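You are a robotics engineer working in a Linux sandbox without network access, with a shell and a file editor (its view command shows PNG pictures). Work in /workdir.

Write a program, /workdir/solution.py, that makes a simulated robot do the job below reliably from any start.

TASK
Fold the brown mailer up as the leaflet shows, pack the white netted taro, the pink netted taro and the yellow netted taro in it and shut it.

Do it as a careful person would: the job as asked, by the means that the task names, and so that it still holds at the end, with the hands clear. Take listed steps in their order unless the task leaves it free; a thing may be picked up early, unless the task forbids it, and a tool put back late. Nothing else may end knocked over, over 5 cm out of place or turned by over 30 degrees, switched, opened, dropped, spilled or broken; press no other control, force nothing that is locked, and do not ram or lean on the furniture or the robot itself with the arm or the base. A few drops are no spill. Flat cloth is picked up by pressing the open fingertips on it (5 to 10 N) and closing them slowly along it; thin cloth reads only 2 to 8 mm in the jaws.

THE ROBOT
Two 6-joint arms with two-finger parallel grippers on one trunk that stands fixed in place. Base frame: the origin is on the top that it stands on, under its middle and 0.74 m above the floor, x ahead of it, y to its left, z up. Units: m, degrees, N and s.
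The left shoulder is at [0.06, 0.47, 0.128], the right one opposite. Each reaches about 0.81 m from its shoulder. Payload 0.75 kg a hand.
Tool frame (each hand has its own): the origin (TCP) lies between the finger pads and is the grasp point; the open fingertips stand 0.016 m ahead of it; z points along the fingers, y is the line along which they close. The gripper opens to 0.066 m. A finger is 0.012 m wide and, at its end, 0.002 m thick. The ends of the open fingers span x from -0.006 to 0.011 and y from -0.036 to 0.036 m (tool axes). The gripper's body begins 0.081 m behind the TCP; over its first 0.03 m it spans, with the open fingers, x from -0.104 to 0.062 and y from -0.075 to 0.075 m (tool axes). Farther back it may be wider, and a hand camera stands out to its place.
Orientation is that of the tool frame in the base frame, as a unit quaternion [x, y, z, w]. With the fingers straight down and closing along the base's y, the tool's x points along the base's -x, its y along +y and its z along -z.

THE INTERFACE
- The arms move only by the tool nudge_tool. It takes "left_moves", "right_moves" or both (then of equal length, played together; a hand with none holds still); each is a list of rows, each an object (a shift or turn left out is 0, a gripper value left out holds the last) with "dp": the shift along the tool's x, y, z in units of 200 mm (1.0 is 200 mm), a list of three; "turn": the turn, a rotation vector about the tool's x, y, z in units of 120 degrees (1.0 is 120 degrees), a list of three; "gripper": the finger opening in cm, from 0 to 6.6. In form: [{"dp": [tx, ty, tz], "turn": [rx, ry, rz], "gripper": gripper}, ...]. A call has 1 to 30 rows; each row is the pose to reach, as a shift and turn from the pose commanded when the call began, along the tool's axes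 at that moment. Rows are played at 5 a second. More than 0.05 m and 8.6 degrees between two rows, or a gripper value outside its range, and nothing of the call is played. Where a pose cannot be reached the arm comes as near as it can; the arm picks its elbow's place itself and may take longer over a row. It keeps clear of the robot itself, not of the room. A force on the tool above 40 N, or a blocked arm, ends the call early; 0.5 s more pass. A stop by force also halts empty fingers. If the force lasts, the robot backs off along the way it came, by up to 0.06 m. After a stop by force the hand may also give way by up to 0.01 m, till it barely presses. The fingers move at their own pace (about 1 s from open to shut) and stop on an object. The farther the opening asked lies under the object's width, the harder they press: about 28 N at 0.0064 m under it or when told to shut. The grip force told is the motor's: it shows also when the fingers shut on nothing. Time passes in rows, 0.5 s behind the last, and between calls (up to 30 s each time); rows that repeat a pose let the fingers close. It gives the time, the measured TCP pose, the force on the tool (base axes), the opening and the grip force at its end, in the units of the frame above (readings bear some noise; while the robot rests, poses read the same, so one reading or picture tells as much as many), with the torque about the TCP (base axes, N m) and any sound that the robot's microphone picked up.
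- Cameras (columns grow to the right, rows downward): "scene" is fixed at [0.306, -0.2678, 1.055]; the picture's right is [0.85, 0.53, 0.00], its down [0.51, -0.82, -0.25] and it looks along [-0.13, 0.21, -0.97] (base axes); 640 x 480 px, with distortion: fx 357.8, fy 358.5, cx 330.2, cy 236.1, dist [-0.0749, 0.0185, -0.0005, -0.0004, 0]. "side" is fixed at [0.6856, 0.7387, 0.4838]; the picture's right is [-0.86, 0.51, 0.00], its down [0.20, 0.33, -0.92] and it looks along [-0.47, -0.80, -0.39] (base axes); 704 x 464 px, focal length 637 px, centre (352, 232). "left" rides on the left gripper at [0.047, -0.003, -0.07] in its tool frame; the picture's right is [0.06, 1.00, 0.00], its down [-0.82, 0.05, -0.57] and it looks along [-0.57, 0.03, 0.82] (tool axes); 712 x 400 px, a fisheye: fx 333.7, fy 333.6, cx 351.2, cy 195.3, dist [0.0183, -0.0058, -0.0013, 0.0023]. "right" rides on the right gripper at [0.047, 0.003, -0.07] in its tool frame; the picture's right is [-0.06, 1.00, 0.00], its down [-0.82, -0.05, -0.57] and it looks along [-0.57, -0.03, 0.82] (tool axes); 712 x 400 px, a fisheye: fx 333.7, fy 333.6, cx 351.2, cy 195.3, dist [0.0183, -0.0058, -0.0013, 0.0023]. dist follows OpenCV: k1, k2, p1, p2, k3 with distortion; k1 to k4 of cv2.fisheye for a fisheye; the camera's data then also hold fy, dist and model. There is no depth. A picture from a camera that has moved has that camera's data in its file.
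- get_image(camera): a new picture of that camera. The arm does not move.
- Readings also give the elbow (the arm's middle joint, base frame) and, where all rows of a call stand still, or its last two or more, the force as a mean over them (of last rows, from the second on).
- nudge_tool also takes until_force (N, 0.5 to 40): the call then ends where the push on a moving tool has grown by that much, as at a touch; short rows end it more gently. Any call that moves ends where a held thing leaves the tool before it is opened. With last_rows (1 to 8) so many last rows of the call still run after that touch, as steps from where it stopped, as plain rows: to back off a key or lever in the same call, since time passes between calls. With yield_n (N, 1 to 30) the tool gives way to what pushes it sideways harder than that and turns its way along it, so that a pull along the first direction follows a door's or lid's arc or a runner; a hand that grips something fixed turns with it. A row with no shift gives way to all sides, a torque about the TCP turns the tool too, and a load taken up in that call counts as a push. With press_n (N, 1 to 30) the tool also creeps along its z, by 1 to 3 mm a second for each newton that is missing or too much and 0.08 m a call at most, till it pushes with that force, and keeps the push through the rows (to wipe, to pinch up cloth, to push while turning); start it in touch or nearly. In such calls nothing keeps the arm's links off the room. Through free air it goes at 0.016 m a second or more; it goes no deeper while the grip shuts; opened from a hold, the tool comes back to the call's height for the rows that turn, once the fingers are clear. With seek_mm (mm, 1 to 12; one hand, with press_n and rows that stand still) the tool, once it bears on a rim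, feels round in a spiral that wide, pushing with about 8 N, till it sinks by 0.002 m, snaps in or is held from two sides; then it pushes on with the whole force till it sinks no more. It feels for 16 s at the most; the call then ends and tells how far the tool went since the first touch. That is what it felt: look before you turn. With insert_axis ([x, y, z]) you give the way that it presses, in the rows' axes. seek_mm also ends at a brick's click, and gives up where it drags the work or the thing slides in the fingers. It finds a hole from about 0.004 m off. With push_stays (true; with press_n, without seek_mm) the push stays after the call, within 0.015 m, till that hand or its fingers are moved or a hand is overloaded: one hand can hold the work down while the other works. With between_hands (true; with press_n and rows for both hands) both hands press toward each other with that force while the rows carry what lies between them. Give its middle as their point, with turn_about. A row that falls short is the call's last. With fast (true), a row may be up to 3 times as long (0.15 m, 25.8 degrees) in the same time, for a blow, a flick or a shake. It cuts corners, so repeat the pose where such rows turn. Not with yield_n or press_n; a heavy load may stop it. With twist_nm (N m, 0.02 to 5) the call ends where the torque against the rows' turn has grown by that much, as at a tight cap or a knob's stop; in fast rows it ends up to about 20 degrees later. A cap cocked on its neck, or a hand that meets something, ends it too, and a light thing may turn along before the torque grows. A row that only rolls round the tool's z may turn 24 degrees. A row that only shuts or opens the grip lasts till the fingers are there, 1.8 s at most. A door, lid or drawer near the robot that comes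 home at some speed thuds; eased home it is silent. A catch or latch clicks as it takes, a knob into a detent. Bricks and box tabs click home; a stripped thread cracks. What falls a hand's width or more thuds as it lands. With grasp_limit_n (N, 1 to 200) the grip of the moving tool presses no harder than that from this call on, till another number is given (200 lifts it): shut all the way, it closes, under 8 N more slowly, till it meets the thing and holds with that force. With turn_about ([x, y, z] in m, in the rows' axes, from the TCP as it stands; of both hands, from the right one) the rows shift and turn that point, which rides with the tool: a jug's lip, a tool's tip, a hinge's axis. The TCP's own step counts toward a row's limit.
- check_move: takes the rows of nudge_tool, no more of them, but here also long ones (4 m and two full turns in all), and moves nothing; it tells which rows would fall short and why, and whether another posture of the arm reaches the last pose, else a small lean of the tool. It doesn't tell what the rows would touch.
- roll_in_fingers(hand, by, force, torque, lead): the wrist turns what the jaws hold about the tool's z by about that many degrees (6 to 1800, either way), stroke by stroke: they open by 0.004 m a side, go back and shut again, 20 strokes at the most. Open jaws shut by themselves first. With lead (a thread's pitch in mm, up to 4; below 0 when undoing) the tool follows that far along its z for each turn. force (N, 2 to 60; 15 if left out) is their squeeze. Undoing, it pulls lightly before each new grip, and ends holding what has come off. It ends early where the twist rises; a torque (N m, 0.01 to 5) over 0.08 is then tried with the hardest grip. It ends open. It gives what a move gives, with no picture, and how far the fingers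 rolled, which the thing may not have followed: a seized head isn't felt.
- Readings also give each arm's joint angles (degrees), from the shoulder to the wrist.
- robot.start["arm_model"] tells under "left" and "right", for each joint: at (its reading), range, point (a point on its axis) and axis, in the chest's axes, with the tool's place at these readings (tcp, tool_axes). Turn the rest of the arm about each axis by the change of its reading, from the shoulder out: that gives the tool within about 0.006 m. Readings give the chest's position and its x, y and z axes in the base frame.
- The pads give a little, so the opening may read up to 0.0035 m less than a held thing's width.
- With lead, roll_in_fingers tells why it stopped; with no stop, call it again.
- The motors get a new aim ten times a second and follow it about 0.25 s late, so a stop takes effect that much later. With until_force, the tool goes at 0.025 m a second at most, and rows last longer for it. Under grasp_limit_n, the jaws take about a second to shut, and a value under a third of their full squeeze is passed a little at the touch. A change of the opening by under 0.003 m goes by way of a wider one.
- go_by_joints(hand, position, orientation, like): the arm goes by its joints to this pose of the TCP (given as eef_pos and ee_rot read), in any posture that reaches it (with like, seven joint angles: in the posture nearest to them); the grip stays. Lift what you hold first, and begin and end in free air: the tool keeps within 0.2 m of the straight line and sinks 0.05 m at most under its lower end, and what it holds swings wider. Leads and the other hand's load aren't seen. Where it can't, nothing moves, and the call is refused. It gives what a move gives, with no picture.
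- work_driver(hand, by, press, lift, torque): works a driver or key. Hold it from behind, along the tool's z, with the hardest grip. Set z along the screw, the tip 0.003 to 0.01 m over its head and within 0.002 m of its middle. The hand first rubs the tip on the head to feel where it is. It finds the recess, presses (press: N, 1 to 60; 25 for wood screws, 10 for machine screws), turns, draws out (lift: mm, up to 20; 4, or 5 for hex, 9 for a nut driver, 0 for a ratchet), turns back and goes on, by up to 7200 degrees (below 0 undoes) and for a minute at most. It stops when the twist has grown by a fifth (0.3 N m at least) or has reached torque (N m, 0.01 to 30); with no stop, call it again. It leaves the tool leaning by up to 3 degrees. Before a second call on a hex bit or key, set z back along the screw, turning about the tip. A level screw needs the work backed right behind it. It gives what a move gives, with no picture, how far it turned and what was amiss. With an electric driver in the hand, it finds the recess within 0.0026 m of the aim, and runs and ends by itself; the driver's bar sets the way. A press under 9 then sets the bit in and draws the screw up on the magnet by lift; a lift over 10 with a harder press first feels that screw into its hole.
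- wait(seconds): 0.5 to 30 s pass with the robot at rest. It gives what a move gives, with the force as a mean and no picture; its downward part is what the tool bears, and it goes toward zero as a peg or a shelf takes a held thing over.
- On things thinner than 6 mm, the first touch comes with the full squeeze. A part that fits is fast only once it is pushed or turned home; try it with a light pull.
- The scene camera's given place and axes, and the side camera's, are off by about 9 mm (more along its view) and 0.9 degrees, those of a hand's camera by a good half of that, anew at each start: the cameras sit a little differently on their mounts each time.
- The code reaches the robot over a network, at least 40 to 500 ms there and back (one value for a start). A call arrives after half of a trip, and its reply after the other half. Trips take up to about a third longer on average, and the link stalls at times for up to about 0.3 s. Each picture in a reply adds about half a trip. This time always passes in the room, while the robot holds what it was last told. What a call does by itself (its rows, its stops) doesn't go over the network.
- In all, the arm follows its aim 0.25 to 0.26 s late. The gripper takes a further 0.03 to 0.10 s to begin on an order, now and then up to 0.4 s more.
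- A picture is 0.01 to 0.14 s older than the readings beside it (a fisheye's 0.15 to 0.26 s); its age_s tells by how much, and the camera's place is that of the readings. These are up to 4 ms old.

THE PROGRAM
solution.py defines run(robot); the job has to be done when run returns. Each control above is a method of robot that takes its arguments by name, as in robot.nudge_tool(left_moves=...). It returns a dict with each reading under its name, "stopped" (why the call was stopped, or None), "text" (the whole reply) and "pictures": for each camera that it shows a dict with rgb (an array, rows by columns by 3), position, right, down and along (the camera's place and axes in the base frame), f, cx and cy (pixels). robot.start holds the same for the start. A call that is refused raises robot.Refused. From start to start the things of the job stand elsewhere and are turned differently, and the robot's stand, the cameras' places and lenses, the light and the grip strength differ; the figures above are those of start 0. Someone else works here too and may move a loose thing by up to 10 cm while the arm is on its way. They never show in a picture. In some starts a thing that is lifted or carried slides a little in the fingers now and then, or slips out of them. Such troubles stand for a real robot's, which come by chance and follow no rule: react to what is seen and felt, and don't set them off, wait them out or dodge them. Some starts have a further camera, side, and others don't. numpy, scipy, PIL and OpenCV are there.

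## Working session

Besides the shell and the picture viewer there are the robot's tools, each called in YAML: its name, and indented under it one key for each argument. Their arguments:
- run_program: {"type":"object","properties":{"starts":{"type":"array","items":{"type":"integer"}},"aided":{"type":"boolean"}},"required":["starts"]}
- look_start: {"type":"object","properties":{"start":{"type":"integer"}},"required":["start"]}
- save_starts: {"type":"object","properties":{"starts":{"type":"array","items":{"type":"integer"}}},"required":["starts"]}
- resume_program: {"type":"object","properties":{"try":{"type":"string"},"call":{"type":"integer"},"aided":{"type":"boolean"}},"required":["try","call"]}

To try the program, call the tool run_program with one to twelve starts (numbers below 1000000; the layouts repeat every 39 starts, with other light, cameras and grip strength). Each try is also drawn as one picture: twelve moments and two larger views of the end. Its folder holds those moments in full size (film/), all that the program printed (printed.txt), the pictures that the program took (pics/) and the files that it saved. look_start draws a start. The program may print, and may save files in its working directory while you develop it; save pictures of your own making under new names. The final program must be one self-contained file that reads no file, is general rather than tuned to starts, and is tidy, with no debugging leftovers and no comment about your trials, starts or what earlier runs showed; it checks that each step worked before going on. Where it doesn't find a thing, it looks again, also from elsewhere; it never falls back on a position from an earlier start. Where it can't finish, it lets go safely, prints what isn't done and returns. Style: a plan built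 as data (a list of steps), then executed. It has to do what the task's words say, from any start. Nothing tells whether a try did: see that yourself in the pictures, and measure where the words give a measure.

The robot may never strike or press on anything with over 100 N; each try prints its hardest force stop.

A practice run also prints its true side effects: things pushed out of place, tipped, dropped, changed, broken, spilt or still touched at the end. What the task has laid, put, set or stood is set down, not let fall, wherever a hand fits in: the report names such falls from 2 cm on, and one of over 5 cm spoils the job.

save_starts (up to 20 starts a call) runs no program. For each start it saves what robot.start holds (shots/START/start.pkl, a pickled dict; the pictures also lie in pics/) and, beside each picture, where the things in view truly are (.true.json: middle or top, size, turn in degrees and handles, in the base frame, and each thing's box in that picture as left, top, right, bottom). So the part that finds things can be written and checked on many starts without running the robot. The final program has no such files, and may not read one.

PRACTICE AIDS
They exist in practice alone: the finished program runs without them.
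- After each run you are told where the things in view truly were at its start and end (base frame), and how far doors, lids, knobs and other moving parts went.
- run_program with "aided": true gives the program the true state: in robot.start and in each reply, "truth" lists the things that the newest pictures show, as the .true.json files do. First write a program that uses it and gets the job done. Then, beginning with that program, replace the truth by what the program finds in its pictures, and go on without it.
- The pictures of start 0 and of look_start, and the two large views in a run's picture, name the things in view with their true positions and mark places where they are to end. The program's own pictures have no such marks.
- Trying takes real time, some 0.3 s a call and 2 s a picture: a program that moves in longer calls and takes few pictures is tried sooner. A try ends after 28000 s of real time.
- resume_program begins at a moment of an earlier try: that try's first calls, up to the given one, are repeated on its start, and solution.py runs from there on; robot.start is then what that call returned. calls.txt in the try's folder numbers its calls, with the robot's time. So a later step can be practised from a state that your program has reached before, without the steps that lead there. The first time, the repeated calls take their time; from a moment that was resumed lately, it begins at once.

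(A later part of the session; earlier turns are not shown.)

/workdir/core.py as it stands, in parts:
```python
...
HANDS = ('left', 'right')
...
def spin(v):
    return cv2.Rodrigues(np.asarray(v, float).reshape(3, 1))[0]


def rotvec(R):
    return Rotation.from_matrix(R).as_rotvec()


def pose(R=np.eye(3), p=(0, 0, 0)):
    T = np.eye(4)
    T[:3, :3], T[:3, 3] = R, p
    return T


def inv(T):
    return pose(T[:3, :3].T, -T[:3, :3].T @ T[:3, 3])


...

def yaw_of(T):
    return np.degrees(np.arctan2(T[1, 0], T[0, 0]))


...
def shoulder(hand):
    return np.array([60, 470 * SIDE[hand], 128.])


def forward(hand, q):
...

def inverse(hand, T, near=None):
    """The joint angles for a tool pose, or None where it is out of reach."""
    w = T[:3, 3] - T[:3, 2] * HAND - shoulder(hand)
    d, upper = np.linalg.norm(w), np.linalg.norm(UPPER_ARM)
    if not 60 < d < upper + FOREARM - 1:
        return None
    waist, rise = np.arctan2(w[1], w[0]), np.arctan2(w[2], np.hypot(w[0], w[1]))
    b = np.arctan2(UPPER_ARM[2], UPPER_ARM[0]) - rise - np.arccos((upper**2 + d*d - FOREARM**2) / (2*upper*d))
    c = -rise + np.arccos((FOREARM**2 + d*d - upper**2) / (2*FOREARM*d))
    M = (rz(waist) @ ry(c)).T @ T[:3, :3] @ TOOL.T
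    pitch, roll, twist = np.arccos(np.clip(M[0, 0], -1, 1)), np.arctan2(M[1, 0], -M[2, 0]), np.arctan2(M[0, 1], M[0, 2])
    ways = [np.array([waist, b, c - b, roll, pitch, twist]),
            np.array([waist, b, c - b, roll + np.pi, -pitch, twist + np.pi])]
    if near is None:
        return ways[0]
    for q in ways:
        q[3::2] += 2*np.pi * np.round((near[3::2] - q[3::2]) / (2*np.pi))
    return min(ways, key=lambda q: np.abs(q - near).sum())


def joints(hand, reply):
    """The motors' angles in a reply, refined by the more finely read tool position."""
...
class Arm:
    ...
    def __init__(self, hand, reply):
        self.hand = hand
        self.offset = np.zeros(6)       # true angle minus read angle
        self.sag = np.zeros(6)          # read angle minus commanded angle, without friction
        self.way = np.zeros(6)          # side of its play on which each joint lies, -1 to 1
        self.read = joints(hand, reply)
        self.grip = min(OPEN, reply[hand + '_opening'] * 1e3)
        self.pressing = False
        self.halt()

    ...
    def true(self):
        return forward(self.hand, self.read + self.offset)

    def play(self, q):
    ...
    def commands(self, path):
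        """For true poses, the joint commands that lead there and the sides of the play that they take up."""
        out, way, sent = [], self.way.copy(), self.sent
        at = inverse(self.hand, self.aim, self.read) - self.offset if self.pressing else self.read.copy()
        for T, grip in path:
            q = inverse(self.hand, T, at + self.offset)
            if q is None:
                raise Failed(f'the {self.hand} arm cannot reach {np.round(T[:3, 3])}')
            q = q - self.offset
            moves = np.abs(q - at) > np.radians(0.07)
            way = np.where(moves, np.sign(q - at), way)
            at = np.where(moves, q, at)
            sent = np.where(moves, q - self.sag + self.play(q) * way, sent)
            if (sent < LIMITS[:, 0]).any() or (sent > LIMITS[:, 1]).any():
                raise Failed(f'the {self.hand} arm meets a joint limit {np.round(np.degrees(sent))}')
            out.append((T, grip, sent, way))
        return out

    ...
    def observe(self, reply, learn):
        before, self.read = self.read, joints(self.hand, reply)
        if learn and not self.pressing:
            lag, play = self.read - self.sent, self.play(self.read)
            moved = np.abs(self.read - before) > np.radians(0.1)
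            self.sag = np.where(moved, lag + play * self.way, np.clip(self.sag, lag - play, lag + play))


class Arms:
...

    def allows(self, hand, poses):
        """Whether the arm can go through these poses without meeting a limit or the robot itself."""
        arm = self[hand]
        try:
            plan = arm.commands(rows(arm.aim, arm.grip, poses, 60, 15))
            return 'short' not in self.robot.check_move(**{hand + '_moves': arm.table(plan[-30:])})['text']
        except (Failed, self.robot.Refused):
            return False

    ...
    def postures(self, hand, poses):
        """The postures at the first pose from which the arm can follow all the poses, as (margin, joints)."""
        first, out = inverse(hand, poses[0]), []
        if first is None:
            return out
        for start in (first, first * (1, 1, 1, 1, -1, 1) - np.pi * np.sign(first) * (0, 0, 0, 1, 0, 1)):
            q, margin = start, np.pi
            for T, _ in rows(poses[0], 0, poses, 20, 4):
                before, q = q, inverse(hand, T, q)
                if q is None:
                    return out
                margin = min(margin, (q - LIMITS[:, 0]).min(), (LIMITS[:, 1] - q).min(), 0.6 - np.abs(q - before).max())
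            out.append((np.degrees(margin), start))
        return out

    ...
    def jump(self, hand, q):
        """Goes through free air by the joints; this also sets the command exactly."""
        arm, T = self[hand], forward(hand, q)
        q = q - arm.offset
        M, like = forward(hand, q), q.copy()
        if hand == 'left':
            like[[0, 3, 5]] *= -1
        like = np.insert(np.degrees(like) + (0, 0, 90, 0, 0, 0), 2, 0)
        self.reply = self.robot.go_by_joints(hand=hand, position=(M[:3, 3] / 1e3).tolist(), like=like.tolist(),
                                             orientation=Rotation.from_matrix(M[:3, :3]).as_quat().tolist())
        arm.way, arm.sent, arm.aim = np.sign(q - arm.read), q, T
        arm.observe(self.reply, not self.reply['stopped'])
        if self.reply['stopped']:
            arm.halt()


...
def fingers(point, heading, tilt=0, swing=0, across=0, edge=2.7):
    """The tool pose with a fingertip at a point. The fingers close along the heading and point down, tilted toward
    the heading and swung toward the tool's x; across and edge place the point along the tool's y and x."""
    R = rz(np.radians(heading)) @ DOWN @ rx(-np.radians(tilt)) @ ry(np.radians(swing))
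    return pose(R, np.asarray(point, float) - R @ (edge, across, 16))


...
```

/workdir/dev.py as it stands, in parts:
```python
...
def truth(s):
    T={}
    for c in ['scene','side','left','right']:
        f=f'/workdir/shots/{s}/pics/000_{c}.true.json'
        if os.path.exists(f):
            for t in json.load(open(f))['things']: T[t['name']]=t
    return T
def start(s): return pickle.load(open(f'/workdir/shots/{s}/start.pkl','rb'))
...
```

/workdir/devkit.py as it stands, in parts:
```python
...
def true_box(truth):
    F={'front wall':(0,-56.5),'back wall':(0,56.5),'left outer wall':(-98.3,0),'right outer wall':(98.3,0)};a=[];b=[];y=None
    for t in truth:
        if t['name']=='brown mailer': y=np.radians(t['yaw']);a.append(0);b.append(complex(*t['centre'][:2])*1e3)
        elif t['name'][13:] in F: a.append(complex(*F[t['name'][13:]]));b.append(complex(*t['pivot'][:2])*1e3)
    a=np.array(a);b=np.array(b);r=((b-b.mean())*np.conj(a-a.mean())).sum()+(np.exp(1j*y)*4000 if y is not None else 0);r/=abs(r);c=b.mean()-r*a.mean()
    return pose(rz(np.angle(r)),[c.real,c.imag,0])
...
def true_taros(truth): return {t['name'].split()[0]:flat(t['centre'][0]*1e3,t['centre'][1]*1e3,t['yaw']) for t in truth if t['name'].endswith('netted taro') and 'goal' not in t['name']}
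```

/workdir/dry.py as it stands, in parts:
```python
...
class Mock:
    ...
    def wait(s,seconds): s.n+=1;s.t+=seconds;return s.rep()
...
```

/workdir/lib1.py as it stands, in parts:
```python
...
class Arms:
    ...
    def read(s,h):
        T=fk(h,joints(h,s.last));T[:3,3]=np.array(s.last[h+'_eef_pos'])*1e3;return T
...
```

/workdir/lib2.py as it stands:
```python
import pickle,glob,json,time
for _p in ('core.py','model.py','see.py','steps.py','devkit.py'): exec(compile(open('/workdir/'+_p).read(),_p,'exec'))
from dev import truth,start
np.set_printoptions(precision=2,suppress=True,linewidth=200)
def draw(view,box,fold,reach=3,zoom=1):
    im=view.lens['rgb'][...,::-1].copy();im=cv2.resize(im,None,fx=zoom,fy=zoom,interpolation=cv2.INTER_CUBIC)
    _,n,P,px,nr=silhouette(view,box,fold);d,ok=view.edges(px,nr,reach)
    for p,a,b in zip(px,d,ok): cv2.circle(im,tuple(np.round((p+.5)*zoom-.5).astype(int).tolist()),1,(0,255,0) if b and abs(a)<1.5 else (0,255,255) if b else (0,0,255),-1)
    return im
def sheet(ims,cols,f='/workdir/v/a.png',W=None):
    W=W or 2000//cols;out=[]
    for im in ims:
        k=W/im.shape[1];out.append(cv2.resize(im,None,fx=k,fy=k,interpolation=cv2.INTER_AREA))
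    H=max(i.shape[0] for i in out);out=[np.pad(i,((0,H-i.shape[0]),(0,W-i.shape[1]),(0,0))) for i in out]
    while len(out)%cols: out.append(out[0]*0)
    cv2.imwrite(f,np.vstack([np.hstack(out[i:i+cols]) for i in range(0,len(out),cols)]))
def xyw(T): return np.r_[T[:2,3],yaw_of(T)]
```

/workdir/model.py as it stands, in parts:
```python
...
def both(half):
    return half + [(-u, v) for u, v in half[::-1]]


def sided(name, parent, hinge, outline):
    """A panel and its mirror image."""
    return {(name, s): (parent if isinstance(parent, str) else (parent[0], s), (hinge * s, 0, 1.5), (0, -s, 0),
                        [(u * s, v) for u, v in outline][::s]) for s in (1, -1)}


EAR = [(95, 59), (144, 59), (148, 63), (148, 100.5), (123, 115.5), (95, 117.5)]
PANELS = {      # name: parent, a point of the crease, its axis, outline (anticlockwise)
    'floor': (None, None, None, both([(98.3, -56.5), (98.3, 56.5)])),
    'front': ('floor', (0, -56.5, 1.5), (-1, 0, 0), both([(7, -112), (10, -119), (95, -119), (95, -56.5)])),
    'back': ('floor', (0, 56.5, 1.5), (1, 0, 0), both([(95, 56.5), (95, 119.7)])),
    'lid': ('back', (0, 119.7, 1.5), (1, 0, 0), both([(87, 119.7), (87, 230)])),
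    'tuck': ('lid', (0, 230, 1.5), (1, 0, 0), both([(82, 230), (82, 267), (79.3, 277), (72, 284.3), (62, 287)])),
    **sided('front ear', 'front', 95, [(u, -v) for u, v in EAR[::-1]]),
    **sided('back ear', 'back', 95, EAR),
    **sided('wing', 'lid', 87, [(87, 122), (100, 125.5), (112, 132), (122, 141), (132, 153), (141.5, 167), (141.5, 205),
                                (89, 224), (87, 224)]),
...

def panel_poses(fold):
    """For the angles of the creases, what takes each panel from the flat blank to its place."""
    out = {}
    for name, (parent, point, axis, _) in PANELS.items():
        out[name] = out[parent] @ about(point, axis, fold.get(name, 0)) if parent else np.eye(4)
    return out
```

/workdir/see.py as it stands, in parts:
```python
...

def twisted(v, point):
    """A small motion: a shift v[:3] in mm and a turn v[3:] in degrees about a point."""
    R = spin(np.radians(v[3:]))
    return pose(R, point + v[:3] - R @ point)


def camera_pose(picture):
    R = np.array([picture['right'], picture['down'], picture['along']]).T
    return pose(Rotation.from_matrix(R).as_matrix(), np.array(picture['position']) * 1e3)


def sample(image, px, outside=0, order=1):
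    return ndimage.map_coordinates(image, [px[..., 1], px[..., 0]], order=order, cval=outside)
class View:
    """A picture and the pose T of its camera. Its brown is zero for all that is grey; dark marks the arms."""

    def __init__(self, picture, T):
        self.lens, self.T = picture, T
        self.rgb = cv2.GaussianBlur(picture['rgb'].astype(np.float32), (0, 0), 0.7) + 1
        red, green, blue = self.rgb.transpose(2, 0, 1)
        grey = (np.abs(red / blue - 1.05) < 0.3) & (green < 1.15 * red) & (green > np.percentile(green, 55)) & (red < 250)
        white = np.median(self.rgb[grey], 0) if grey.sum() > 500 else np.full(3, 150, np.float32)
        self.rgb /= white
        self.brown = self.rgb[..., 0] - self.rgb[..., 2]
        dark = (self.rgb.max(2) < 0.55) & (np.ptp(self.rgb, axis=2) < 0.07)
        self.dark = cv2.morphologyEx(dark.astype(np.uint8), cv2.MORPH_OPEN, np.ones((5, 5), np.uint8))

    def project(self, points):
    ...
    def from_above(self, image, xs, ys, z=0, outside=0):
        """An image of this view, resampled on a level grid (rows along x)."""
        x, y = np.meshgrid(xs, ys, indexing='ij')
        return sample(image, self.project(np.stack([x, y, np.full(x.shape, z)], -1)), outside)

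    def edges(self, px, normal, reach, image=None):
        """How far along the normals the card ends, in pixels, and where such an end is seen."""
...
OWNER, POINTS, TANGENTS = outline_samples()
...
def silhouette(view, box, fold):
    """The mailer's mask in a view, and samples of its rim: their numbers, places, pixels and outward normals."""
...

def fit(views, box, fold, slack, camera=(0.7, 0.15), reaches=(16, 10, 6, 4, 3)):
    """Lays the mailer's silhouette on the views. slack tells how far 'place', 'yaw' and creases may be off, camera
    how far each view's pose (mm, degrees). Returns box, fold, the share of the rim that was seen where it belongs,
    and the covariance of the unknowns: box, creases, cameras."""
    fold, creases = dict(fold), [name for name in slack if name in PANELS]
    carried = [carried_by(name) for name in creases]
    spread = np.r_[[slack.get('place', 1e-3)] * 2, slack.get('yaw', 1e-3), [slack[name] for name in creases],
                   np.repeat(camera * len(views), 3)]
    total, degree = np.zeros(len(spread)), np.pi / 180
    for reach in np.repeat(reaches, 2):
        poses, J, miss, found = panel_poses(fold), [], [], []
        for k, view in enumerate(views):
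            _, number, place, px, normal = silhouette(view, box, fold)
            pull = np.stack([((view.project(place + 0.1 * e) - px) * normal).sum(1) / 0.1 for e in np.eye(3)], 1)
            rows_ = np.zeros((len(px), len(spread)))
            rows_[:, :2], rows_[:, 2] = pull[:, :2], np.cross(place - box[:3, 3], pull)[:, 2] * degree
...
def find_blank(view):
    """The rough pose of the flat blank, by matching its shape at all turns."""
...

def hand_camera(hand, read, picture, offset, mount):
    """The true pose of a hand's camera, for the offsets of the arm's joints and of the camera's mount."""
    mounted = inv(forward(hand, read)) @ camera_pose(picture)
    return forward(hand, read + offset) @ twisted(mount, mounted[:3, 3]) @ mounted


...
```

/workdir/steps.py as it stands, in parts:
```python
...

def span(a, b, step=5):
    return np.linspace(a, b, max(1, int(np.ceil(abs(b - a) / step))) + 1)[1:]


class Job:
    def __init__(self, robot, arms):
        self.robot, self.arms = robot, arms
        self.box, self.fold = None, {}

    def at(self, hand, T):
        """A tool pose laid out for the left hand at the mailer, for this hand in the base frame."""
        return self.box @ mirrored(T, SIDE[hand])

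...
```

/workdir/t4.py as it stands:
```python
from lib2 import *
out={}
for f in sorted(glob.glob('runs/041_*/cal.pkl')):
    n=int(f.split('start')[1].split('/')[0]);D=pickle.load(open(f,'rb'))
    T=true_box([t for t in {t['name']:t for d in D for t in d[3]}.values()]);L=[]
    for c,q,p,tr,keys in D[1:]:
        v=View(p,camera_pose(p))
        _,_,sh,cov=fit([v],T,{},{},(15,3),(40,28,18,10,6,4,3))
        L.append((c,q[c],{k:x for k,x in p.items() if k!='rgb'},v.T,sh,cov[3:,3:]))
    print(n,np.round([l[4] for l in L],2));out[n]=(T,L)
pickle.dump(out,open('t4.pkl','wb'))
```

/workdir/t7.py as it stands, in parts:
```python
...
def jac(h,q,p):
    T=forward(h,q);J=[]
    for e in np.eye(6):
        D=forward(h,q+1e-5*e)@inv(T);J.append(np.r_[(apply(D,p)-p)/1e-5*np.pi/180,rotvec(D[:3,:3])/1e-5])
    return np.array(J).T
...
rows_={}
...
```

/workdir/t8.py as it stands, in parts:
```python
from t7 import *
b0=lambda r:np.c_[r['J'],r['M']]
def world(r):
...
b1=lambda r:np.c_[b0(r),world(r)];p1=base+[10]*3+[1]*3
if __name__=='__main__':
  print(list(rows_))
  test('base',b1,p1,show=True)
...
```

```bash
cd /workdir; cat > t9.py <<'E'
from t8 import *
def glob_(name,fn,pr,gf,gpr,show=False,nz=(.5,.12)):
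    Xs=[];Ys=[];K=len(rows_);n=len(pr)
    for i,(key,S) in enumerate(rows_.items()):
        for r in S:
            w=np.linalg.inv(np.linalg.cholesky(r['cov']+np.diag([nz[0]]*3+[nz[1]]*3)**2))
            X=np.zeros((6,K*n+len(gpr)));X[:,i*n:i*n+n]=fn(r);X[:,K*n:]=gf(r);Xs.append(w@X);Ys.append(w@r['y'])
    X=np.vstack(Xs);Y=np.concatenate(Ys);p=np.r_[np.tile(pr,K),gpr];P=np.diag(1/p)
    H=X.T@X+P@P;b=np.linalg.solve(H,X.T@Y);e=Y-X@b
    print(f'{name:12s} nll',round((e@e+(P@b)@(P@b))/2+.5*np.linalg.slogdet(np.diag(p)@H@np.diag(p))[1]),'rms',e.std().round(2),b[K*n:],'+-',np.sqrt(np.diag(np.linalg.inv(H)))[K*n:])
    if show: print(b[:K*n].reshape(K,n))
    return b[:K*n].reshape(K,n),e.reshape(K,-1,6)
b2=lambda r:b1(r)[:,:15];p2=[.6,.4,.4,2,2,2]+[4]*3+[.4]*3+[5,5,3]
if __name__=='__main__':
  glob_('none',b2,p2,lambda r:np.zeros((6,1)),[1])
  glob_('grav',b2,p2,lambda r:r['J']*r['tau'],[1]*6)
  glob_('sign',b2,p2,lambda r:r['J']*np.tanh(r['tau']/.05),[1]*6)
  glob_('way',b2,p2,lambda r:r['J']*r['way'],[1]*6)
  glob_('world',b2,p2,world,[3]*3+[1]*3)
  glob_('mean',b2,p2,b0,[1]*6+[3]*3+[1]*3)
  b,e=glob_('grav+way',b2,p2,lambda r:np.c_[r['J']*r['tau'],r['J']*r['way']],[1]*12,True)
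  print(np.sqrt((e**2).mean((0,2))))
  for (n,h),x in zip(rows_,b):
    D=pickle.load(open(f'runs/041_start{n}/cal.pkl','rb'));st=start(n);q=joints(h,st)
    print(n,h,x[12:],-jac(h,q,forward(h,q)[:3,3])[:3]@x[:6],np.degrees(q).round(),forward(h,q)[:3,3].round())
E
OMP_NUM_THREADS=1 python t9.py
```

```text
none         nll 1396 rms 1.44 [0.] +- [1.]
grav         nll 1362 rms 1.4 [ 0.   -0.02 -0.    0.32 -0.2   1.16] +- [1.   0.   0.03 0.04 0.08 0.36]
sign         nll 1376 rms 1.41 [ 0.   -0.12 -0.01  0.12  0.13  0.11] +- [1.   0.11 0.11 0.02 0.1  0.03]
way          nll 1321 rms 1.34 [ 0.02 -0.04  0.01 -0.13 -0.1  -0.08] +- [0.01 0.01 0.01 0.01 0.01 0.02]
world        nll 1321 rms 1.37 [-1.17  0.   -1.52  0.07  0.31  0.14] +- [1.23 1.22 0.8  0.03 0.02 0.16]
mean         nll 1407 rms 1.44 [ 0.15 -0.11 -0.02 -0.24 -0.45 -0.2   1.88  0.92 -1.87 -0.07  0.01  0.1 ] +- [0.16 0.11 0.11 0.47 0.47 0.74 1.01 1.14 1.01 0.11 0.11 0.73]
grav+way     nll 1292 rms 1.3 [ 0.   -0.03 -0.06  0.19 -0.3  -0.66  0.02 -0.03  0.02 -0.12 -0.12 -0.11] +- [1.   0.   0.03 0.05 0.08 0.53 0.01 0.01 0.01 0.02 0.01 0.02]
[[  0.77  -0.04  -0.29  -3.11   0.57   4.79   5.41  -3.37   1.34  -0.58   0.11   0.21   1.19   3.55  -2.79]
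 [  0.06  -0.15   0.04   1.36  -1.05   2.17   0.99   1.25  -6.86  -0.53  -0.27   0.09  -1.84  -4.32  -1.71]
 [ -0.41   0.16   0.51   1.66   1.02  -0.95  -5.44   0.03   7.04  -0.04   0.52  -0.01   2.82  -0.97  -1.23]
 [  0.72   0.76   0.03  -2.27  -1.01   0.83  -0.9   -8.88  -0.52   0.18   0.27   0.1   -2.45  -0.33   1.47]
 [ -0.11   0.25   0.1   -0.8   -4.68  -0.42   4.53   1.06  -0.32  -0.14  -0.08  -0.02 -15.59   3.76  -1.66]
 [  0.13  -0.12   0.57   0.16  -0.54  -1.77   4.87   5.13  -3.24   0.47  -0.11  -0.1    0.39  -0.41  -0.72]
 [  0.34  -0.01   0.27  -1.69   0.78   0.04   0.71   6.     3.22   0.2   -0.15  -0.07   4.53   1.69  -0.68]
 [  0.19   0.08   0.05  -0.07  -1.58  -0.5    0.35  -2.65   1.07   0.43  -0.5    0.01  -5.29  -2.39  -3.06]
 [ -0.72   0.15   0.07   1.81  -0.97   0.86   1.65   1.26   3.57  -0.49   0.15   0.02  -2.01  -0.68  -2.42]
 [ -0.07  -0.3    0.09   1.3    0.61  -2.03   8.45  -4.91 -11.22  -0.51  -0.46  -0.     4.25  -2.19  -2.48]
 [ -0.43   0.23   0.31   1.3   -0.79   2.14   1.29   1.18  -1.43   0.2    0.16   0.08  -2.07   0.06   0.01]
 [  1.02   0.34   0.39  -3.11  -2.96  -2.03   1.19   7.7   -2.49   0.2   -0.37  -0.15  -7.93   2.9   -0.79]
 [ -0.17   0.31  -0.12   1.5    1.95  -3.5    0.66   7.64  -5.08  -0.24  -0.09  -0.21   4.17  -0.83  -1.54]
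 [  0.72   0.49   0.11  -2.27   0.33  -1.78   4.03   1.63  -0.2   -0.16   0.53  -0.07   2.72   0.34   0.56]]
[1.28 1.56 1.2  1.19 1.08 1.06 1.47 1.45 1.36]
13 left [ 1.19  3.55 -2.79] [ 4.07  1.4  -1.84] [-54.  28. -36.  -0.  99. -54.] [344.  73. 202.]
13 right [-1.84 -4.32 -1.71] [ 1.67 -5.55 -0.63] [ 49.   3. -18.   0. 107.  49.] [ 293. -199.  308.]
19 left [ 2.82 -0.97 -1.23] [ 1.01 -5.59  3.79] [-52.  19. -20.   0.  93. -52.] [333. 116. 204.]
19 right [-2.45 -0.33  1.47] [-5.71 -2.05  5.27] [ 50.   5. -13.   0.  99.  49.] [ 303. -180.  264.]
2 left [-15.59   3.76  -1.66] [-16.59   3.36   2.29] [ 0. -4. -2. -0. 97.  0.] [396. 471. 260.]
2 right [ 0.39 -0.41 -0.72] [ 0.79 -0.92  2.32] [ 37. -11.   4.  -0.  98.  36.] [ 298. -293.  267.]
29 left [ 4.53  1.69 -0.68] [4.23 2.87 1.25] [-12.  -1.  -7.   0.  99. -12.] [402. 395. 267.]
29 right [-5.29 -2.39 -3.06] [-1.09 -5.57  1.07] [ 64.  39. -55.   0. 107.  64.] [287.  -1. 202.]
30 left [-2.01 -0.68 -2.42] [-0.93  3.38  1.85] [-64.  41. -57.  -0. 108. -64.] [287.  -2. 202.]
30 right [ 4.25 -2.19 -2.48] [ 3.85 -3.36 -1.38] [12. -3. -1.  0. 95. 12.] [ 389. -399.  254.]
6 left [-2.07  0.06  0.01] [-1.27  2.18  3.69] [-65.  45. -65.  -0. 111. -64.] [287. -10. 201.]
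6 right [-7.93  2.9  -0.79] [-10.81  -2.15   4.2 ] [38. -5. -0.  0. 96. 37.] [ 321. -268.  257.]
7 left [ 4.17 -0.83 -1.54] [ 0.58 -7.15  1.65] [-52.  18. -20.   0.  93. -52.] [333. 118. 204.]
7 right [2.72 0.34 0.56] [-1.38  2.2   4.29] [ 52.  16. -16.   0.  92.  51.] [ 328. -127.  203.]
```

```bash
cd /workdir; cat > t10.py <<'E'
from lib2 import *
out=pickle.load(open('t4.pkl','rb'))
acc=[]
for n,(T,L) in out.items():
    D=pickle.load(open(f'runs/041_start{n}/cal.pkl','rb'))
    for (c,q,p,M,sh,cov),d in zip(L,D[1:]):
        v=View(d[2],M);_,num,P,px,nr=silhouette(v,T,{});off,ok=v.edges(px,nr,4)
        t=TANGENTS[num]/np.linalg.norm(TANGENTS[num],axis=1)[:,None];o=np.c_[t[:,1],-t[:,0],t[:,2]]@T[:3,:3].T
        g=((v.project(P+.1*o)-px)*nr).sum(1)/.1
        for k in np.where(ok&(g>.3))[0]: acc.append((num[k],off[k],g[k],P[k,2],px[k,0],px[k,1]))
A=np.array(acc);im=np.full((1500,1500,3),255,np.uint8);pt=lambda p:(int(750+p[0]*3),int(1000-p[1]*3))
names=list(PANELS)
for z in (0,3):
  m=np.abs(A[:,3]-z)<1;print('face',z,m.sum(),np.polyfit(A[m,2],A[m,1].clip(-2,2),1))
for i in np.unique(A[:,0]).astype(int):
    a=A[A[:,0]==i]
    if len(a)<8: continue
    e=np.median(a[:,1]/a[:,2]);P=POINTS[i]+TANGENTS[i]/2;t=TANGENTS[i]/np.linalg.norm(TANGENTS[i]);o=np.array([t[1],-t[0],0])
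    cv2.circle(im,pt(P),2,(0,0,0),-1);cv2.line(im,pt(P),pt(P+o*e*10),(0,0,255) if e>0 else (255,0,0),2)
cv2.imwrite('v/a.png',im[80:1420])
E
OMP_NUM_THREADS=1 python t10.py
```

```text
face 0 5562 [ 0.31 -0.41]
face 3 16550 [ 0.1  -0.13]
```

View /workdir/v/a.png

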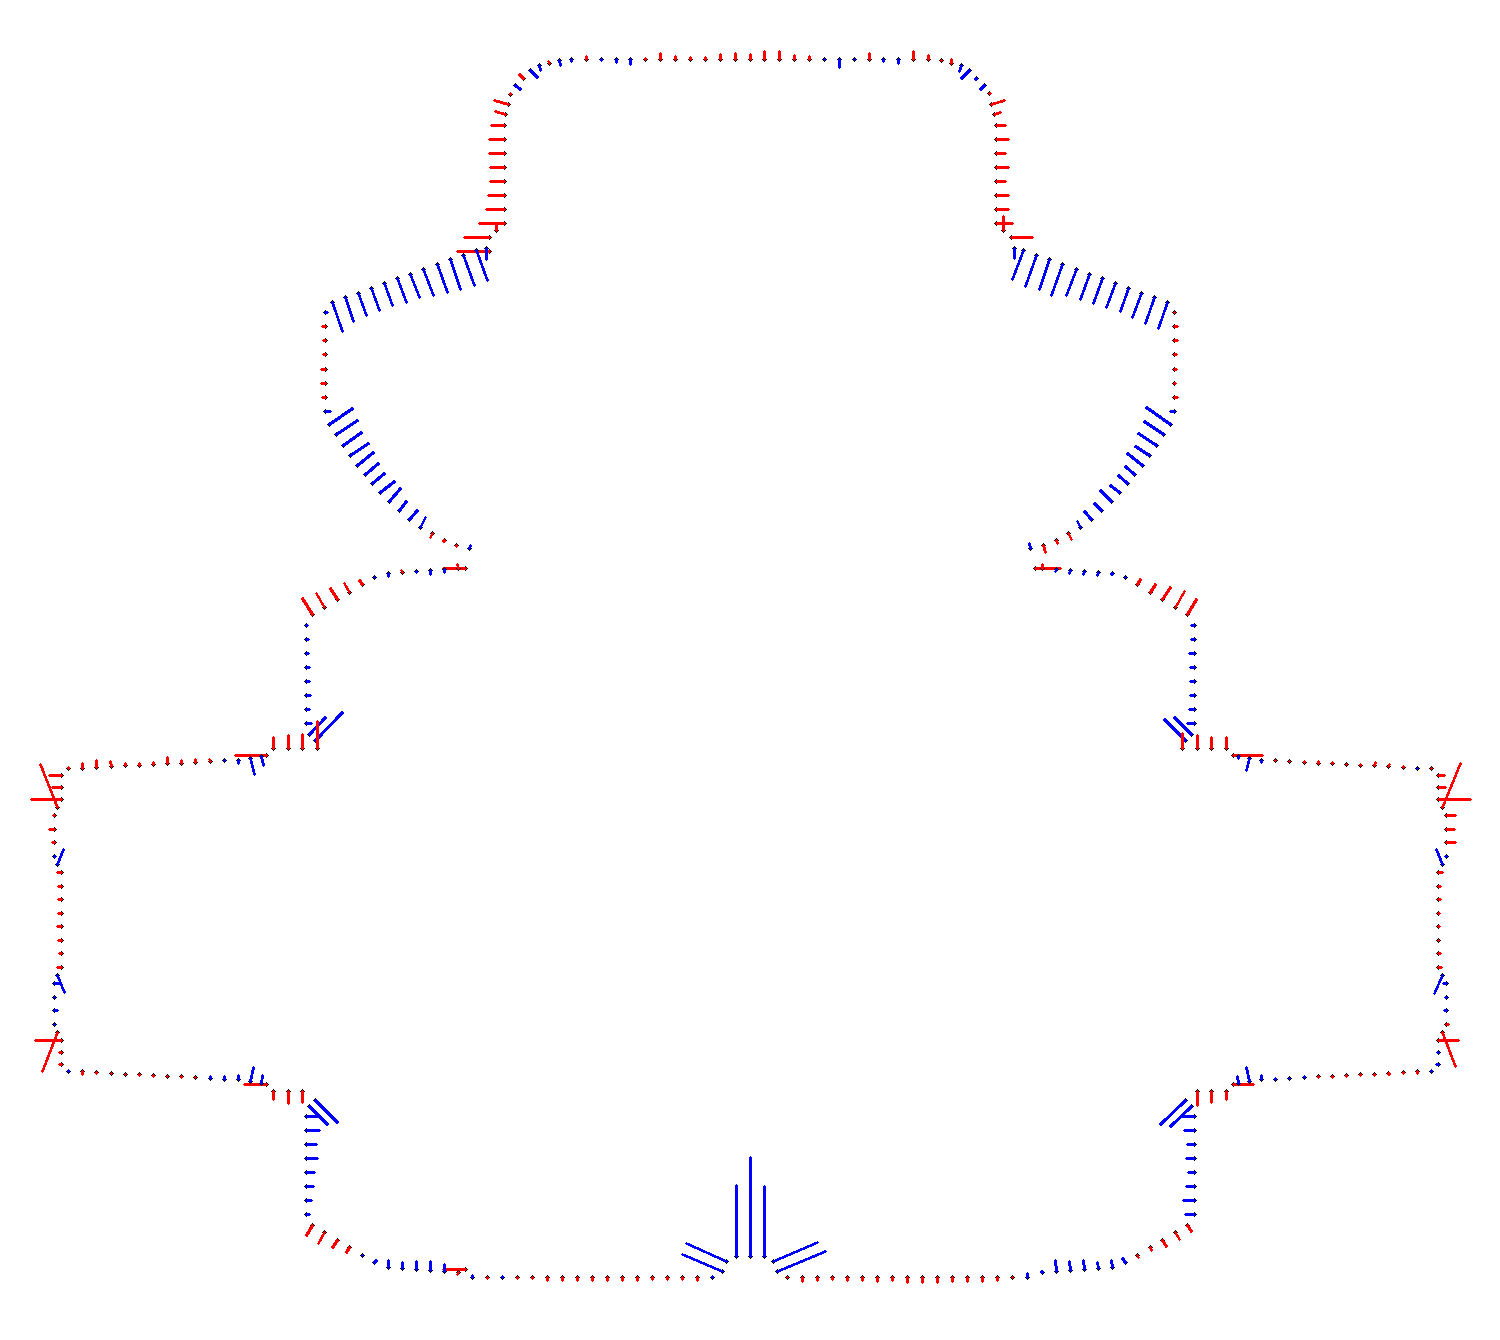

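```bash
cd /workdir; python - <<'E'
s=open('model.py').read()
s=s.replace("EAR = [(95, 59), (144, 59), (148, 63), (148, 100.5), (123, 115.5), (95, 117.5)]","EAR = [(95, 59), (143, 59), (147.8, 64.5), (147.8, 101.2), (123, 115.4), (95, 117.3)]")
s=s.replace("both([(7, -112), (10, -119), (95, -119), (95, -56.5)])","both([(3.5, -109), (8.5, -114), (10, -119), (95, -119), (95, -56.5)])")
s=s.replace("both([(82, 230), (82, 267), (79.3, 277), (72, 284.3), (62, 287)])","both([(82.4, 230), (82.4, 267), (79.4, 277), (72, 284.1), (62, 287)])")
a=s.index("    **sided('wing'");b=s.index("}\n\n\ndef panel_poses")
s=s[:a]+'''    **sided('wing', 'lid', 87, [(87, 122), (100, 125.5), (111.8, 132.3), (121.7, 141.3), (131.5, 153.4), (141.5, 168.7),
                                (141.5, 204), (89, 223), (87, 223)]),
    **sided('outer', 'floor', 98.3, [(98.3, -57.6), (161.2, -57.6), (161.2, 57.6), (98.3, 57.6)]),
    **sided('top', ('outer',), 161.2, [(161.2, -53.7), (168.2, -53.4), (168.2, 53.4), (161.2, 53.7)]),
    **sided('inner', ('top',), 168.2, [(168.2, -53.4), (229.6, -50.3), (229.6, -39.5), (232.1, -38), (232.1, -19.5),
                                       (229.6, -18.5), (229.6, 18.5), (232.1, 19.5), (232.1, 38), (229.6, 39.5),
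                                       (229.6, 50.3), (168.2, 53.4)]),
'''+s[b:]
open('model.py','w').write(s)
E
export OMP_NUM_THREADS=1; timeout 500 python t4.py | head -3; timeout 200 python t9.py | head -8
```

```text
13 [0.92 0.97 0.9  0.93 0.9  0.91 0.89 1.   0.95 0.91 0.98 0.85 0.93 0.94 0.92 0.89 1.   0.89]
19 [0.99 0.97 0.82 0.72 0.98 0.92 0.98 0.94 0.98 0.96 0.95 0.77 0.8  0.97 0.94 0.93 0.99 0.92]
2 [0.89 0.95 0.84 0.84 0.97 0.93 0.92 1.   0.98 0.93 0.94 0.81 0.91 0.98 0.92 0.93 1.   0.94]
none         nll 1228 rms 1.27 [0.] +- [1.]
grav         nll 1205 rms 1.24 [-0.   -0.01  0.    0.28 -0.2   0.91] +- [1.   0.   0.02 0.04 0.07 0.36]
sign         nll 1217 rms 1.25 [-0.   -0.1  -0.02  0.1   0.05  0.09] +- [1.   0.11 0.11 0.02 0.1  0.02]
way          nll 1168 rms 1.18 [ 0.01 -0.03 -0.   -0.13 -0.09 -0.07] +- [0.01 0.01 0.01 0.01 0.01 0.02]
world        nll 1180 rms 1.22 [-1.13 -0.03 -1.74  0.07  0.25  0.16] +- [1.23 1.22 0.79 0.03 0.02 0.16]
mean         nll 1239 rms 1.27 [ 0.17 -0.09 -0.03 -0.23 -0.44 -0.19  1.83  0.89 -1.99 -0.08  0.02  0.09] +- [0.16 0.11 0.11 0.47 0.47 0.74 1.01 1.14 1.01 0.11 0.11 0.73]
grav+way     nll 1150 rms 1.14 [ 0.   -0.03 -0.05  0.15 -0.29 -0.6   0.02 -0.02  0.01 -0.12 -0.12 -0.09] +- [1.   0.   0.03 0.05 0.08 0.52 0.01 0.01 0.01 0.02 0.01 0.02]
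[[  0.78  -0.05  -0.29  -3.07   0.58   4.8    5.36  -3.54   0.93  -0.6    0.12   0.21   0.99   3.23  -2.97]
```

```bash
cd /workdir; cat > t11.py <<'E'
from lib2 import *
xs,ys=np.arange(560,-260,-2.),np.arange(800,-800,-2.);ims=[]
for n in (2,6,7,13,19,29):
    D=pickle.load(open(f'runs/041_start{n}/cal.pkl','rb'));p=D[0][2];v=View(p,camera_pose(p))
    im=np.dstack([v.from_above(v.rgb[...,c],xs,ys) for c in (2,1,0)]);im=(im*170).clip(0,255).astype(np.uint8).copy()
    for x in range(-200,600,100):
        for y in range(-700,800,100): cv2.circle(im,(int((800-y)/2),int((560-x)/2)),2 if x and y else 3,(255,0,0),-1)
    ims.append(im)
sheet(ims,2,W=800)
E
OMP_NUM_THREADS=1 python t11.py
```

```text
(no output)
```

View /workdir/v/a.png

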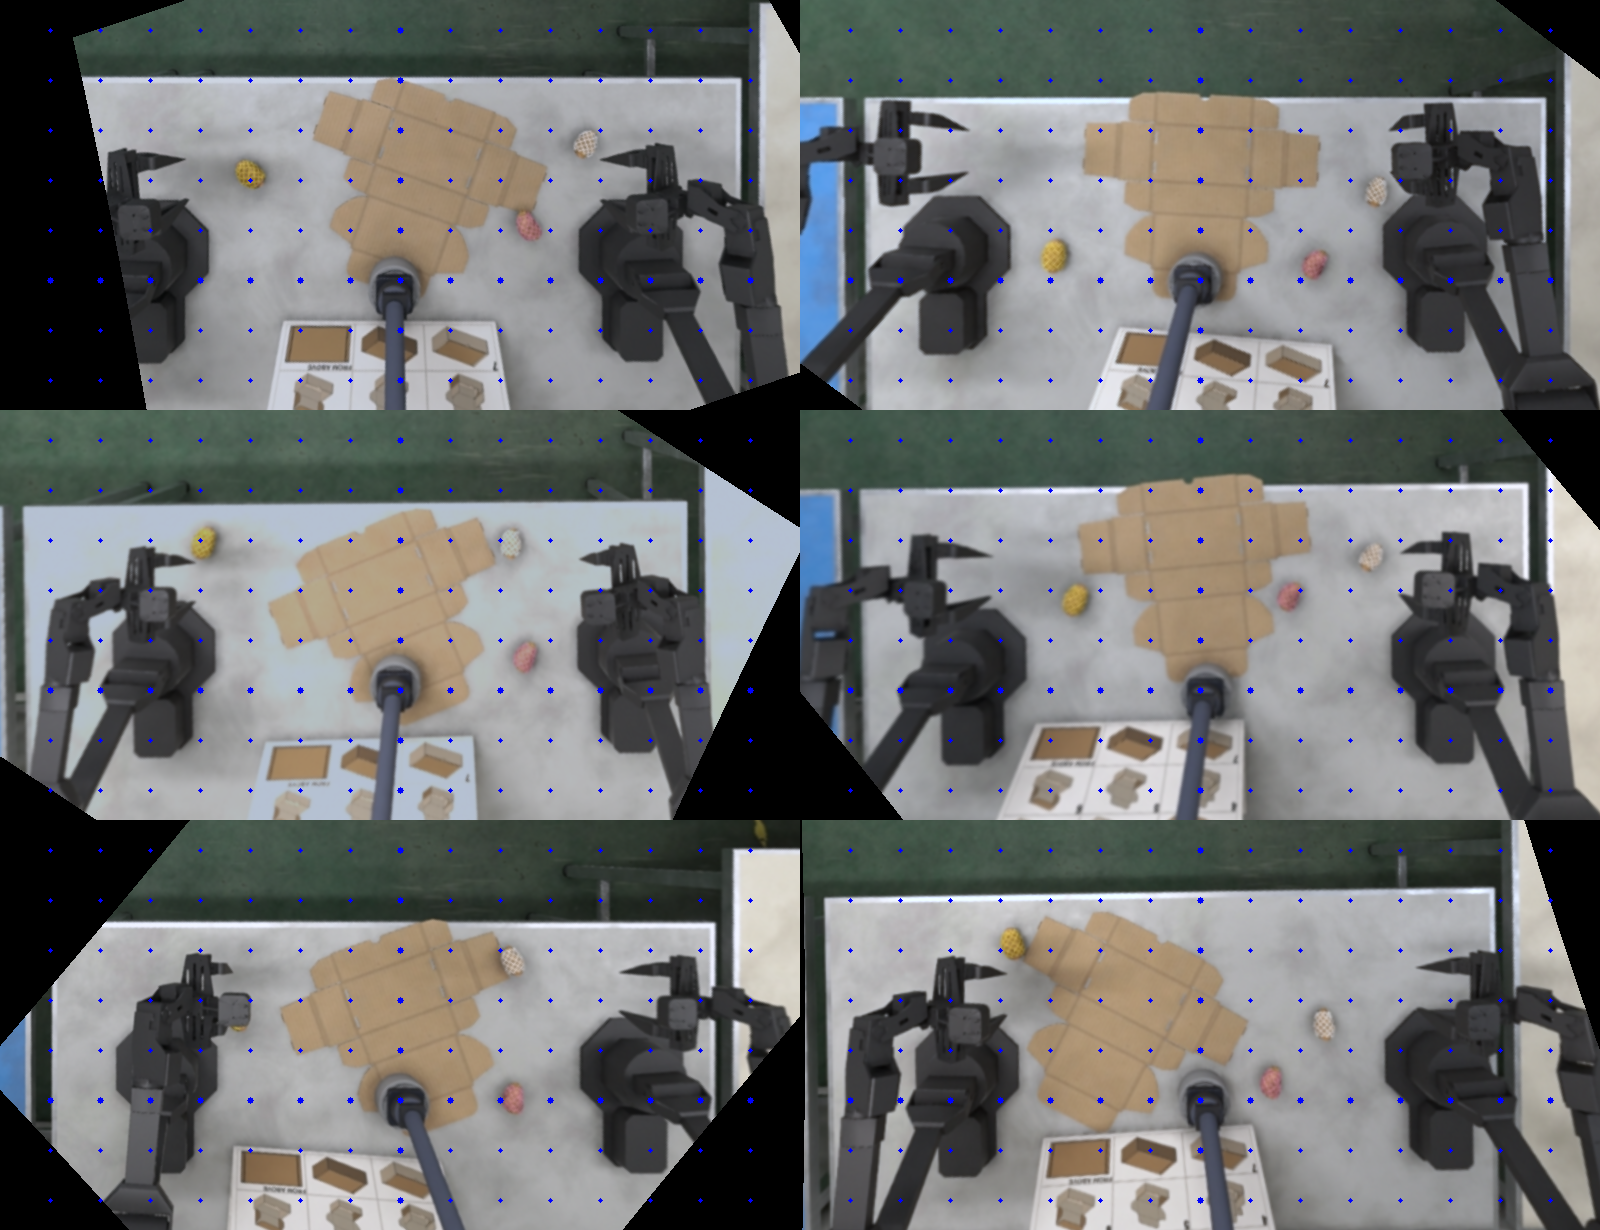

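```bash
cd /workdir; cp core.py core_v1.py; cp see.py see_v1.py; cp steps.py steps_v2.py; python - <<'E'
s=open('core.py').read()
def rep(a,b):
    global s
    assert s.count(a)==1,a
    s=s.replace(a,b)
rep('''def yaw_of(T):''','''def twisted(v, point):
    """A small motion: a shift v[:3] in mm and a turn v[3:] in degrees about a point."""
    R = spin(np.radians(v[3:]))
    return pose(R, point + v[:3] - R @ point)


def span(a, b, step=5):
    """Even steps after a, up to b."""
    return np.linspace(a, b, max(1, int(np.ceil(abs(b - a) / step))) + 1)[1:]


def yaw_of(T):''')
rep('''def inverse(hand''','''def corrected(hand, q, error):
    """The true tool pose; error holds the offsets of the joints (6), of the arm's base (6) and of its camera (6)."""
    return twisted(error[6:12], shoulder(hand)) @ forward(hand, q + np.radians(error[:6]))


def inverse(hand''')
rep("        self.offset = np.zeros(6)       # true angle minus read angle\n","        self.error = np.zeros(18)\n")
rep('''        return forward(self.hand, self.read + self.offset)
''','''        return corrected(self.hand, self.read, self.error)

    def solve(self, T, near=None):
        """The readings of the joints at a true pose, or None where it is out of reach."""
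        base, offset = twisted(self.error[6:12], shoulder(self.hand)), np.radians(self.error[:6])
        q = inverse(self.hand, inv(base) @ T, None if near is None else near + offset)
        return None if q is None else q - offset
''')
rep("inverse(self.hand, self.aim, self.read) - self.offset if","self.solve(self.aim, self.read) if")
rep("q = inverse(self.hand, T, at + self.offset)","q = self.solve(T, at)")
rep("            q = q - self.offset\n","")
rep("first, out = inverse(hand, poses[0]), []","first, out = self[hand].solve(poses[0]), []")
rep("before, q = q, inverse(hand, T, q)","before, q = q, self[hand].solve(T, q)")
rep('''        arm, T = self[hand], forward(hand, q)
        q = q - arm.offset
        M, like = forward(hand, q), q.copy()
''','''        arm, M, like = self[hand], forward(hand, q), q.copy()
''')
rep("np.sign(q - arm.read), q, T","np.sign(q - arm.read), q, corrected(hand, q, arm.error)")
rep('''    def allows(self''','''    def wait(self, seconds):
        self.reply = self.robot.wait(seconds=seconds)
        for arm in self.arm.values():
            arm.observe(self.reply, False)

    def allows(self''')
open('core.py','w').write(s)

s=open('see.py').read()
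rep(s[s.index('def twisted'):s.index('def camera_pose')],'')
rep('''    """A picture and the pose T of its camera. Its brown is zero for all that is grey; dark marks the arms."""

    def __init__(self, picture, T):
        self.lens, self.T = picture, T
''','''    """A picture, the pose T of its camera and how far that may be off (mm, degrees).
    Its brown is zero for all that is grey; dark marks the arms."""

    def __init__(self, picture, T, doubt=(0.7, 0.15)):
        self.lens, self.T, self.doubt = picture, T, doubt
''')
rep('''def fit(views, box, fold, slack, camera=(0.7, 0.15), reaches=(16, 10, 6, 4, 3)):
    """Lays the mailer's silhouette on the views. slack tells how far 'place', 'yaw' and creases may be off, camera
    how far each view's pose (mm, degrees). Returns box, fold, the share of the rim that was seen where it belongs,
    and the covariance of the unknowns: box, creases, cameras."""''','''def fit(views, box, fold, slack, reaches=(16, 10, 6, 4, 3)):
    """Lays the mailer's silhouette on the views; slack tells how far 'place', 'yaw' and creases may be off. Returns
    box, fold, the share of the rim that was seen where it belongs, and the covariance of box, creases and cameras."""''')
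rep("np.repeat(camera * len(views), 3)]","np.repeat([view.doubt for view in views], 3)]")
s=s[:s.index('def hand_camera')]+'''def hand_camera(hand, read, picture, error):
    """The true pose of a hand's camera."""
    mounted = inv(forward(hand, read)) @ camera_pose(picture)
    return corrected(hand, read, error) @ twisted(error[12:], mounted[:3, 3]) @ mounted


def calibrate(shots, blank):
    """From (hand, joints, picture) of the flat blank: the errors of both arms, the blank's pose, and for each arm
    how many of its pictures agree with these."""
    spread = np.r_[np.tile([0.7, 0.5, 0.5, 2.5, 2.5, 2.5, 6, 6, 3, 0.2, 0.3, 0.2, 5, 5, 5, 0.4, 0.4, 0.4], 2), 10, 10, 1.5]
    x, equations, misses = np.zeros(len(spread)), {}, {}

    def unpack(x):
        return dict(zip(HANDS, (x[:18], x[18:36]))), twisted(np.r_[x[36:38], 0, 0, 0, x[38]], blank[:3, 3]) @ blank

    def miss(x, shot, measured):
        errors, B = unpack(x)
        T, M = hand_camera(*shot, errors[shot[0]]), B @ measured
        return np.r_[(M - T)[:3, 3], np.degrees(rotvec(M[:3, :3] @ T[:3, :3].T))]
    for reaches in ((40, 28, 18, 10, 6, 4, 3), (14, 8, 4, 3)):
        for k, shot in enumerate(shots):
            errors, B = unpack(x)
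            view = View(shot[2], hand_camera(*shot, errors[shot[0]]), (15, 3))
            _, _, share, covariance = fit([view], B, {}, {}, reaches)
            if share < 0.6:
                continue
            whiten = np.linalg.inv(np.linalg.cholesky(covariance[3:, 3:] + np.diag([0.6] * 3 + [0.15] * 3) ** 2))
            r, *nudged = [whiten @ miss(x + 1e-3 * e, shot, inv(B) @ view.T) for e in [0, *np.eye(len(x))]]
            J = (nudged - r).T / 1e-3
            equations[k], misses[k] = (J, J @ x - r), 0
            for _ in range(5):
                A, b = (np.concatenate([e[i] / np.hypot(1, misses[j] / 5) for j, e in equations.items()]) for i in (0, 1))
                x = np.linalg.solve(A.T @ A + np.diag(spread**-2.), A.T @ b)
                misses = {j: np.linalg.norm(e[0] @ x - e[1]) for j, e in equations.items()}
    return *unpack(x), {h: sum(m < 7 for k, m in misses.items() if shots[k][0] == h) for h in HANDS}
'''
open('see.py','w').write(s)
s=open('steps.py').read()
rep(s[s.index('def span'):s.index('class Job')],'')
open('steps.py','w').write(s)
E
cat > t2.py <<'E'
from lib2 import *
import sys
res={}
P=[fingers((255+a,b*s,z),hd,t,sw) for a,b,z,hd,t,sw,s in [(56,40,42,0,0,-8,1),(0,91,60,65,0,0,1),(0,208,20,90,-50,0,1),(-56,35,160,0,0,-12,1)]]
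for f in sorted(glob.glob('runs/041_*/cal.pkl')):
    n=int(f.split('start')[1].split('/')[0]);D=pickle.load(open(f,'rb'));t=time.time()
    v=View(D[0][2],camera_pose(D[0][2]),(9,.9));s,B=find_blank(v);B,_,sh,_=fit([v],B,{},dict(place=20,yaw=5),reaches=(6,4,3))
    shots=[(c,q[c],p) for c,q,p,tr,k in D[1:]];off,B2,m=calibrate(shots,B)
    T=true_box([t for t in {t['name']:t for d in D for t in d[3]}.values()])
    print(n,round(s,2),'blank err',xyw(B2)-xyw(T),m,round(time.time()-t))
    # spread between two halves of the data
    a=calibrate(shots[0:9:2]+shots[9::2],B);b=calibrate(shots[1:9:2]+shots[10::2],B)
    print('   halves',np.array([(inv(a[1])@corrected('left',q,a[0]['left'])-inv(b[1])@corrected('left',q,b[0]['left']))[:3,3] for q in [inverse('left',p) for p in P]]).round(1).tolist())
    res[n]=(off,B2)
pickle.dump(res,open('cal41.pkl','wb'))
E
OMP_NUM_THREADS=1 timeout 550 python t2.py
```

```text
13 0.79 blank err [ 0.21  0.22 -0.05] {'left': np.int64(9), 'right': np.int64(9)} 9
   halves [[1.7, 0.8, -0.9], [1.4, 1.1, -1.0], [1.1, 2.5, -1.5], [1.3, 0.3, -0.7]]
19 0.69 blank err [-1.54 -1.75  0.02] {'left': np.int64(9), 'right': np.int64(9)} 9
   halves [[1.7, 0.3, -0.8], [1.6, 0.8, -0.8], [1.3, 1.3, -0.4], [1.1, 0.7, -1.0]]
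2 0.77 blank err [ 5.66 -2.23 -0.5 ] {'left': np.int64(9), 'right': np.int64(9)} 9
   halves [[0.4, 0.5, -0.3], [0.0, 0.8, -0.3], [-0.1, 0.1, 0.1], [-0.1, 0.5, -0.2]]
29 0.85 blank err [0.31 0.32 0.12] {'left': np.int64(9), 'right': np.int64(9)} 8
   halves [[-0.4, 0.2, -0.4], [-0.8, 0.3, -0.6], [-0.8, 0.1, -0.7], [-0.7, 0.4, -0.5]]
30 0.79 blank err [1.5  3.93 0.14] {'left': np.int64(9), 'right': np.int64(9)} 6
   halves [[-0.9, 0.8, -0.7], [-0.7, 0.8, -0.9], [-0.3, -1.1, -0.8], [-0.4, 1.4, -1.1]]
6 0.77 blank err [ 4.65 -0.76 -0.01] {'left': np.int64(9), 'right': np.int64(9)} 7
   halves [[0.9, 0.2, -1.2], [0.7, 0.4, -1.3], [0.9, -2.2, -0.5], [0.7, 1.1, -1.3]]
7 0.66 blank err [-3.87  1.6  -0.01] {'left': np.int64(9), 'right': np.int64(9)} 8
   halves [[0.5, 0.5, -0.5], [0.5, 0.5, -0.6], [0.4, -0.0, -0.3], [0.5, 0.9, -0.7]]
```

```bash
cd /workdir; cat > t12.py <<'E'
from lib2 import *
ims=[]
for n in range(39):
    st=start(n);p=st['pictures']['scene'];v=View(p,camera_pose(p),(9,.9));T=true_taros(list(truth(n).values()));row=[]
    for k in ('white','pink','yellow'):
        if k not in T: row.append(np.zeros((60,60,3),np.uint8));continue
        xs,ys=T[k][0,3]+np.arange(-60,60,2.),T[k][1,3]+np.arange(-60,60,2.)
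        im=np.dstack([v.from_above(v.rgb[...,c],xs,ys,19) for c in (2,1,0)]);row.append((im*170).clip(0,255).astype(np.uint8))
    ims.append(np.hstack(row))
sheet(ims,5,W=360)
print(truth(0)['white netted taro'])
E
OMP_NUM_THREADS=1 timeout 550 python t12.py
```

```text
{'name': 'white netted taro', 'centre': [0.287, -0.323, 0.017], 'size': [0.06, 0.04, 0.035], 'yaw': 180.0, 'tilt': 19, 'foot_top_z': [-0.011, 0.045], 'box': [283, -82, 340, -10]}
```

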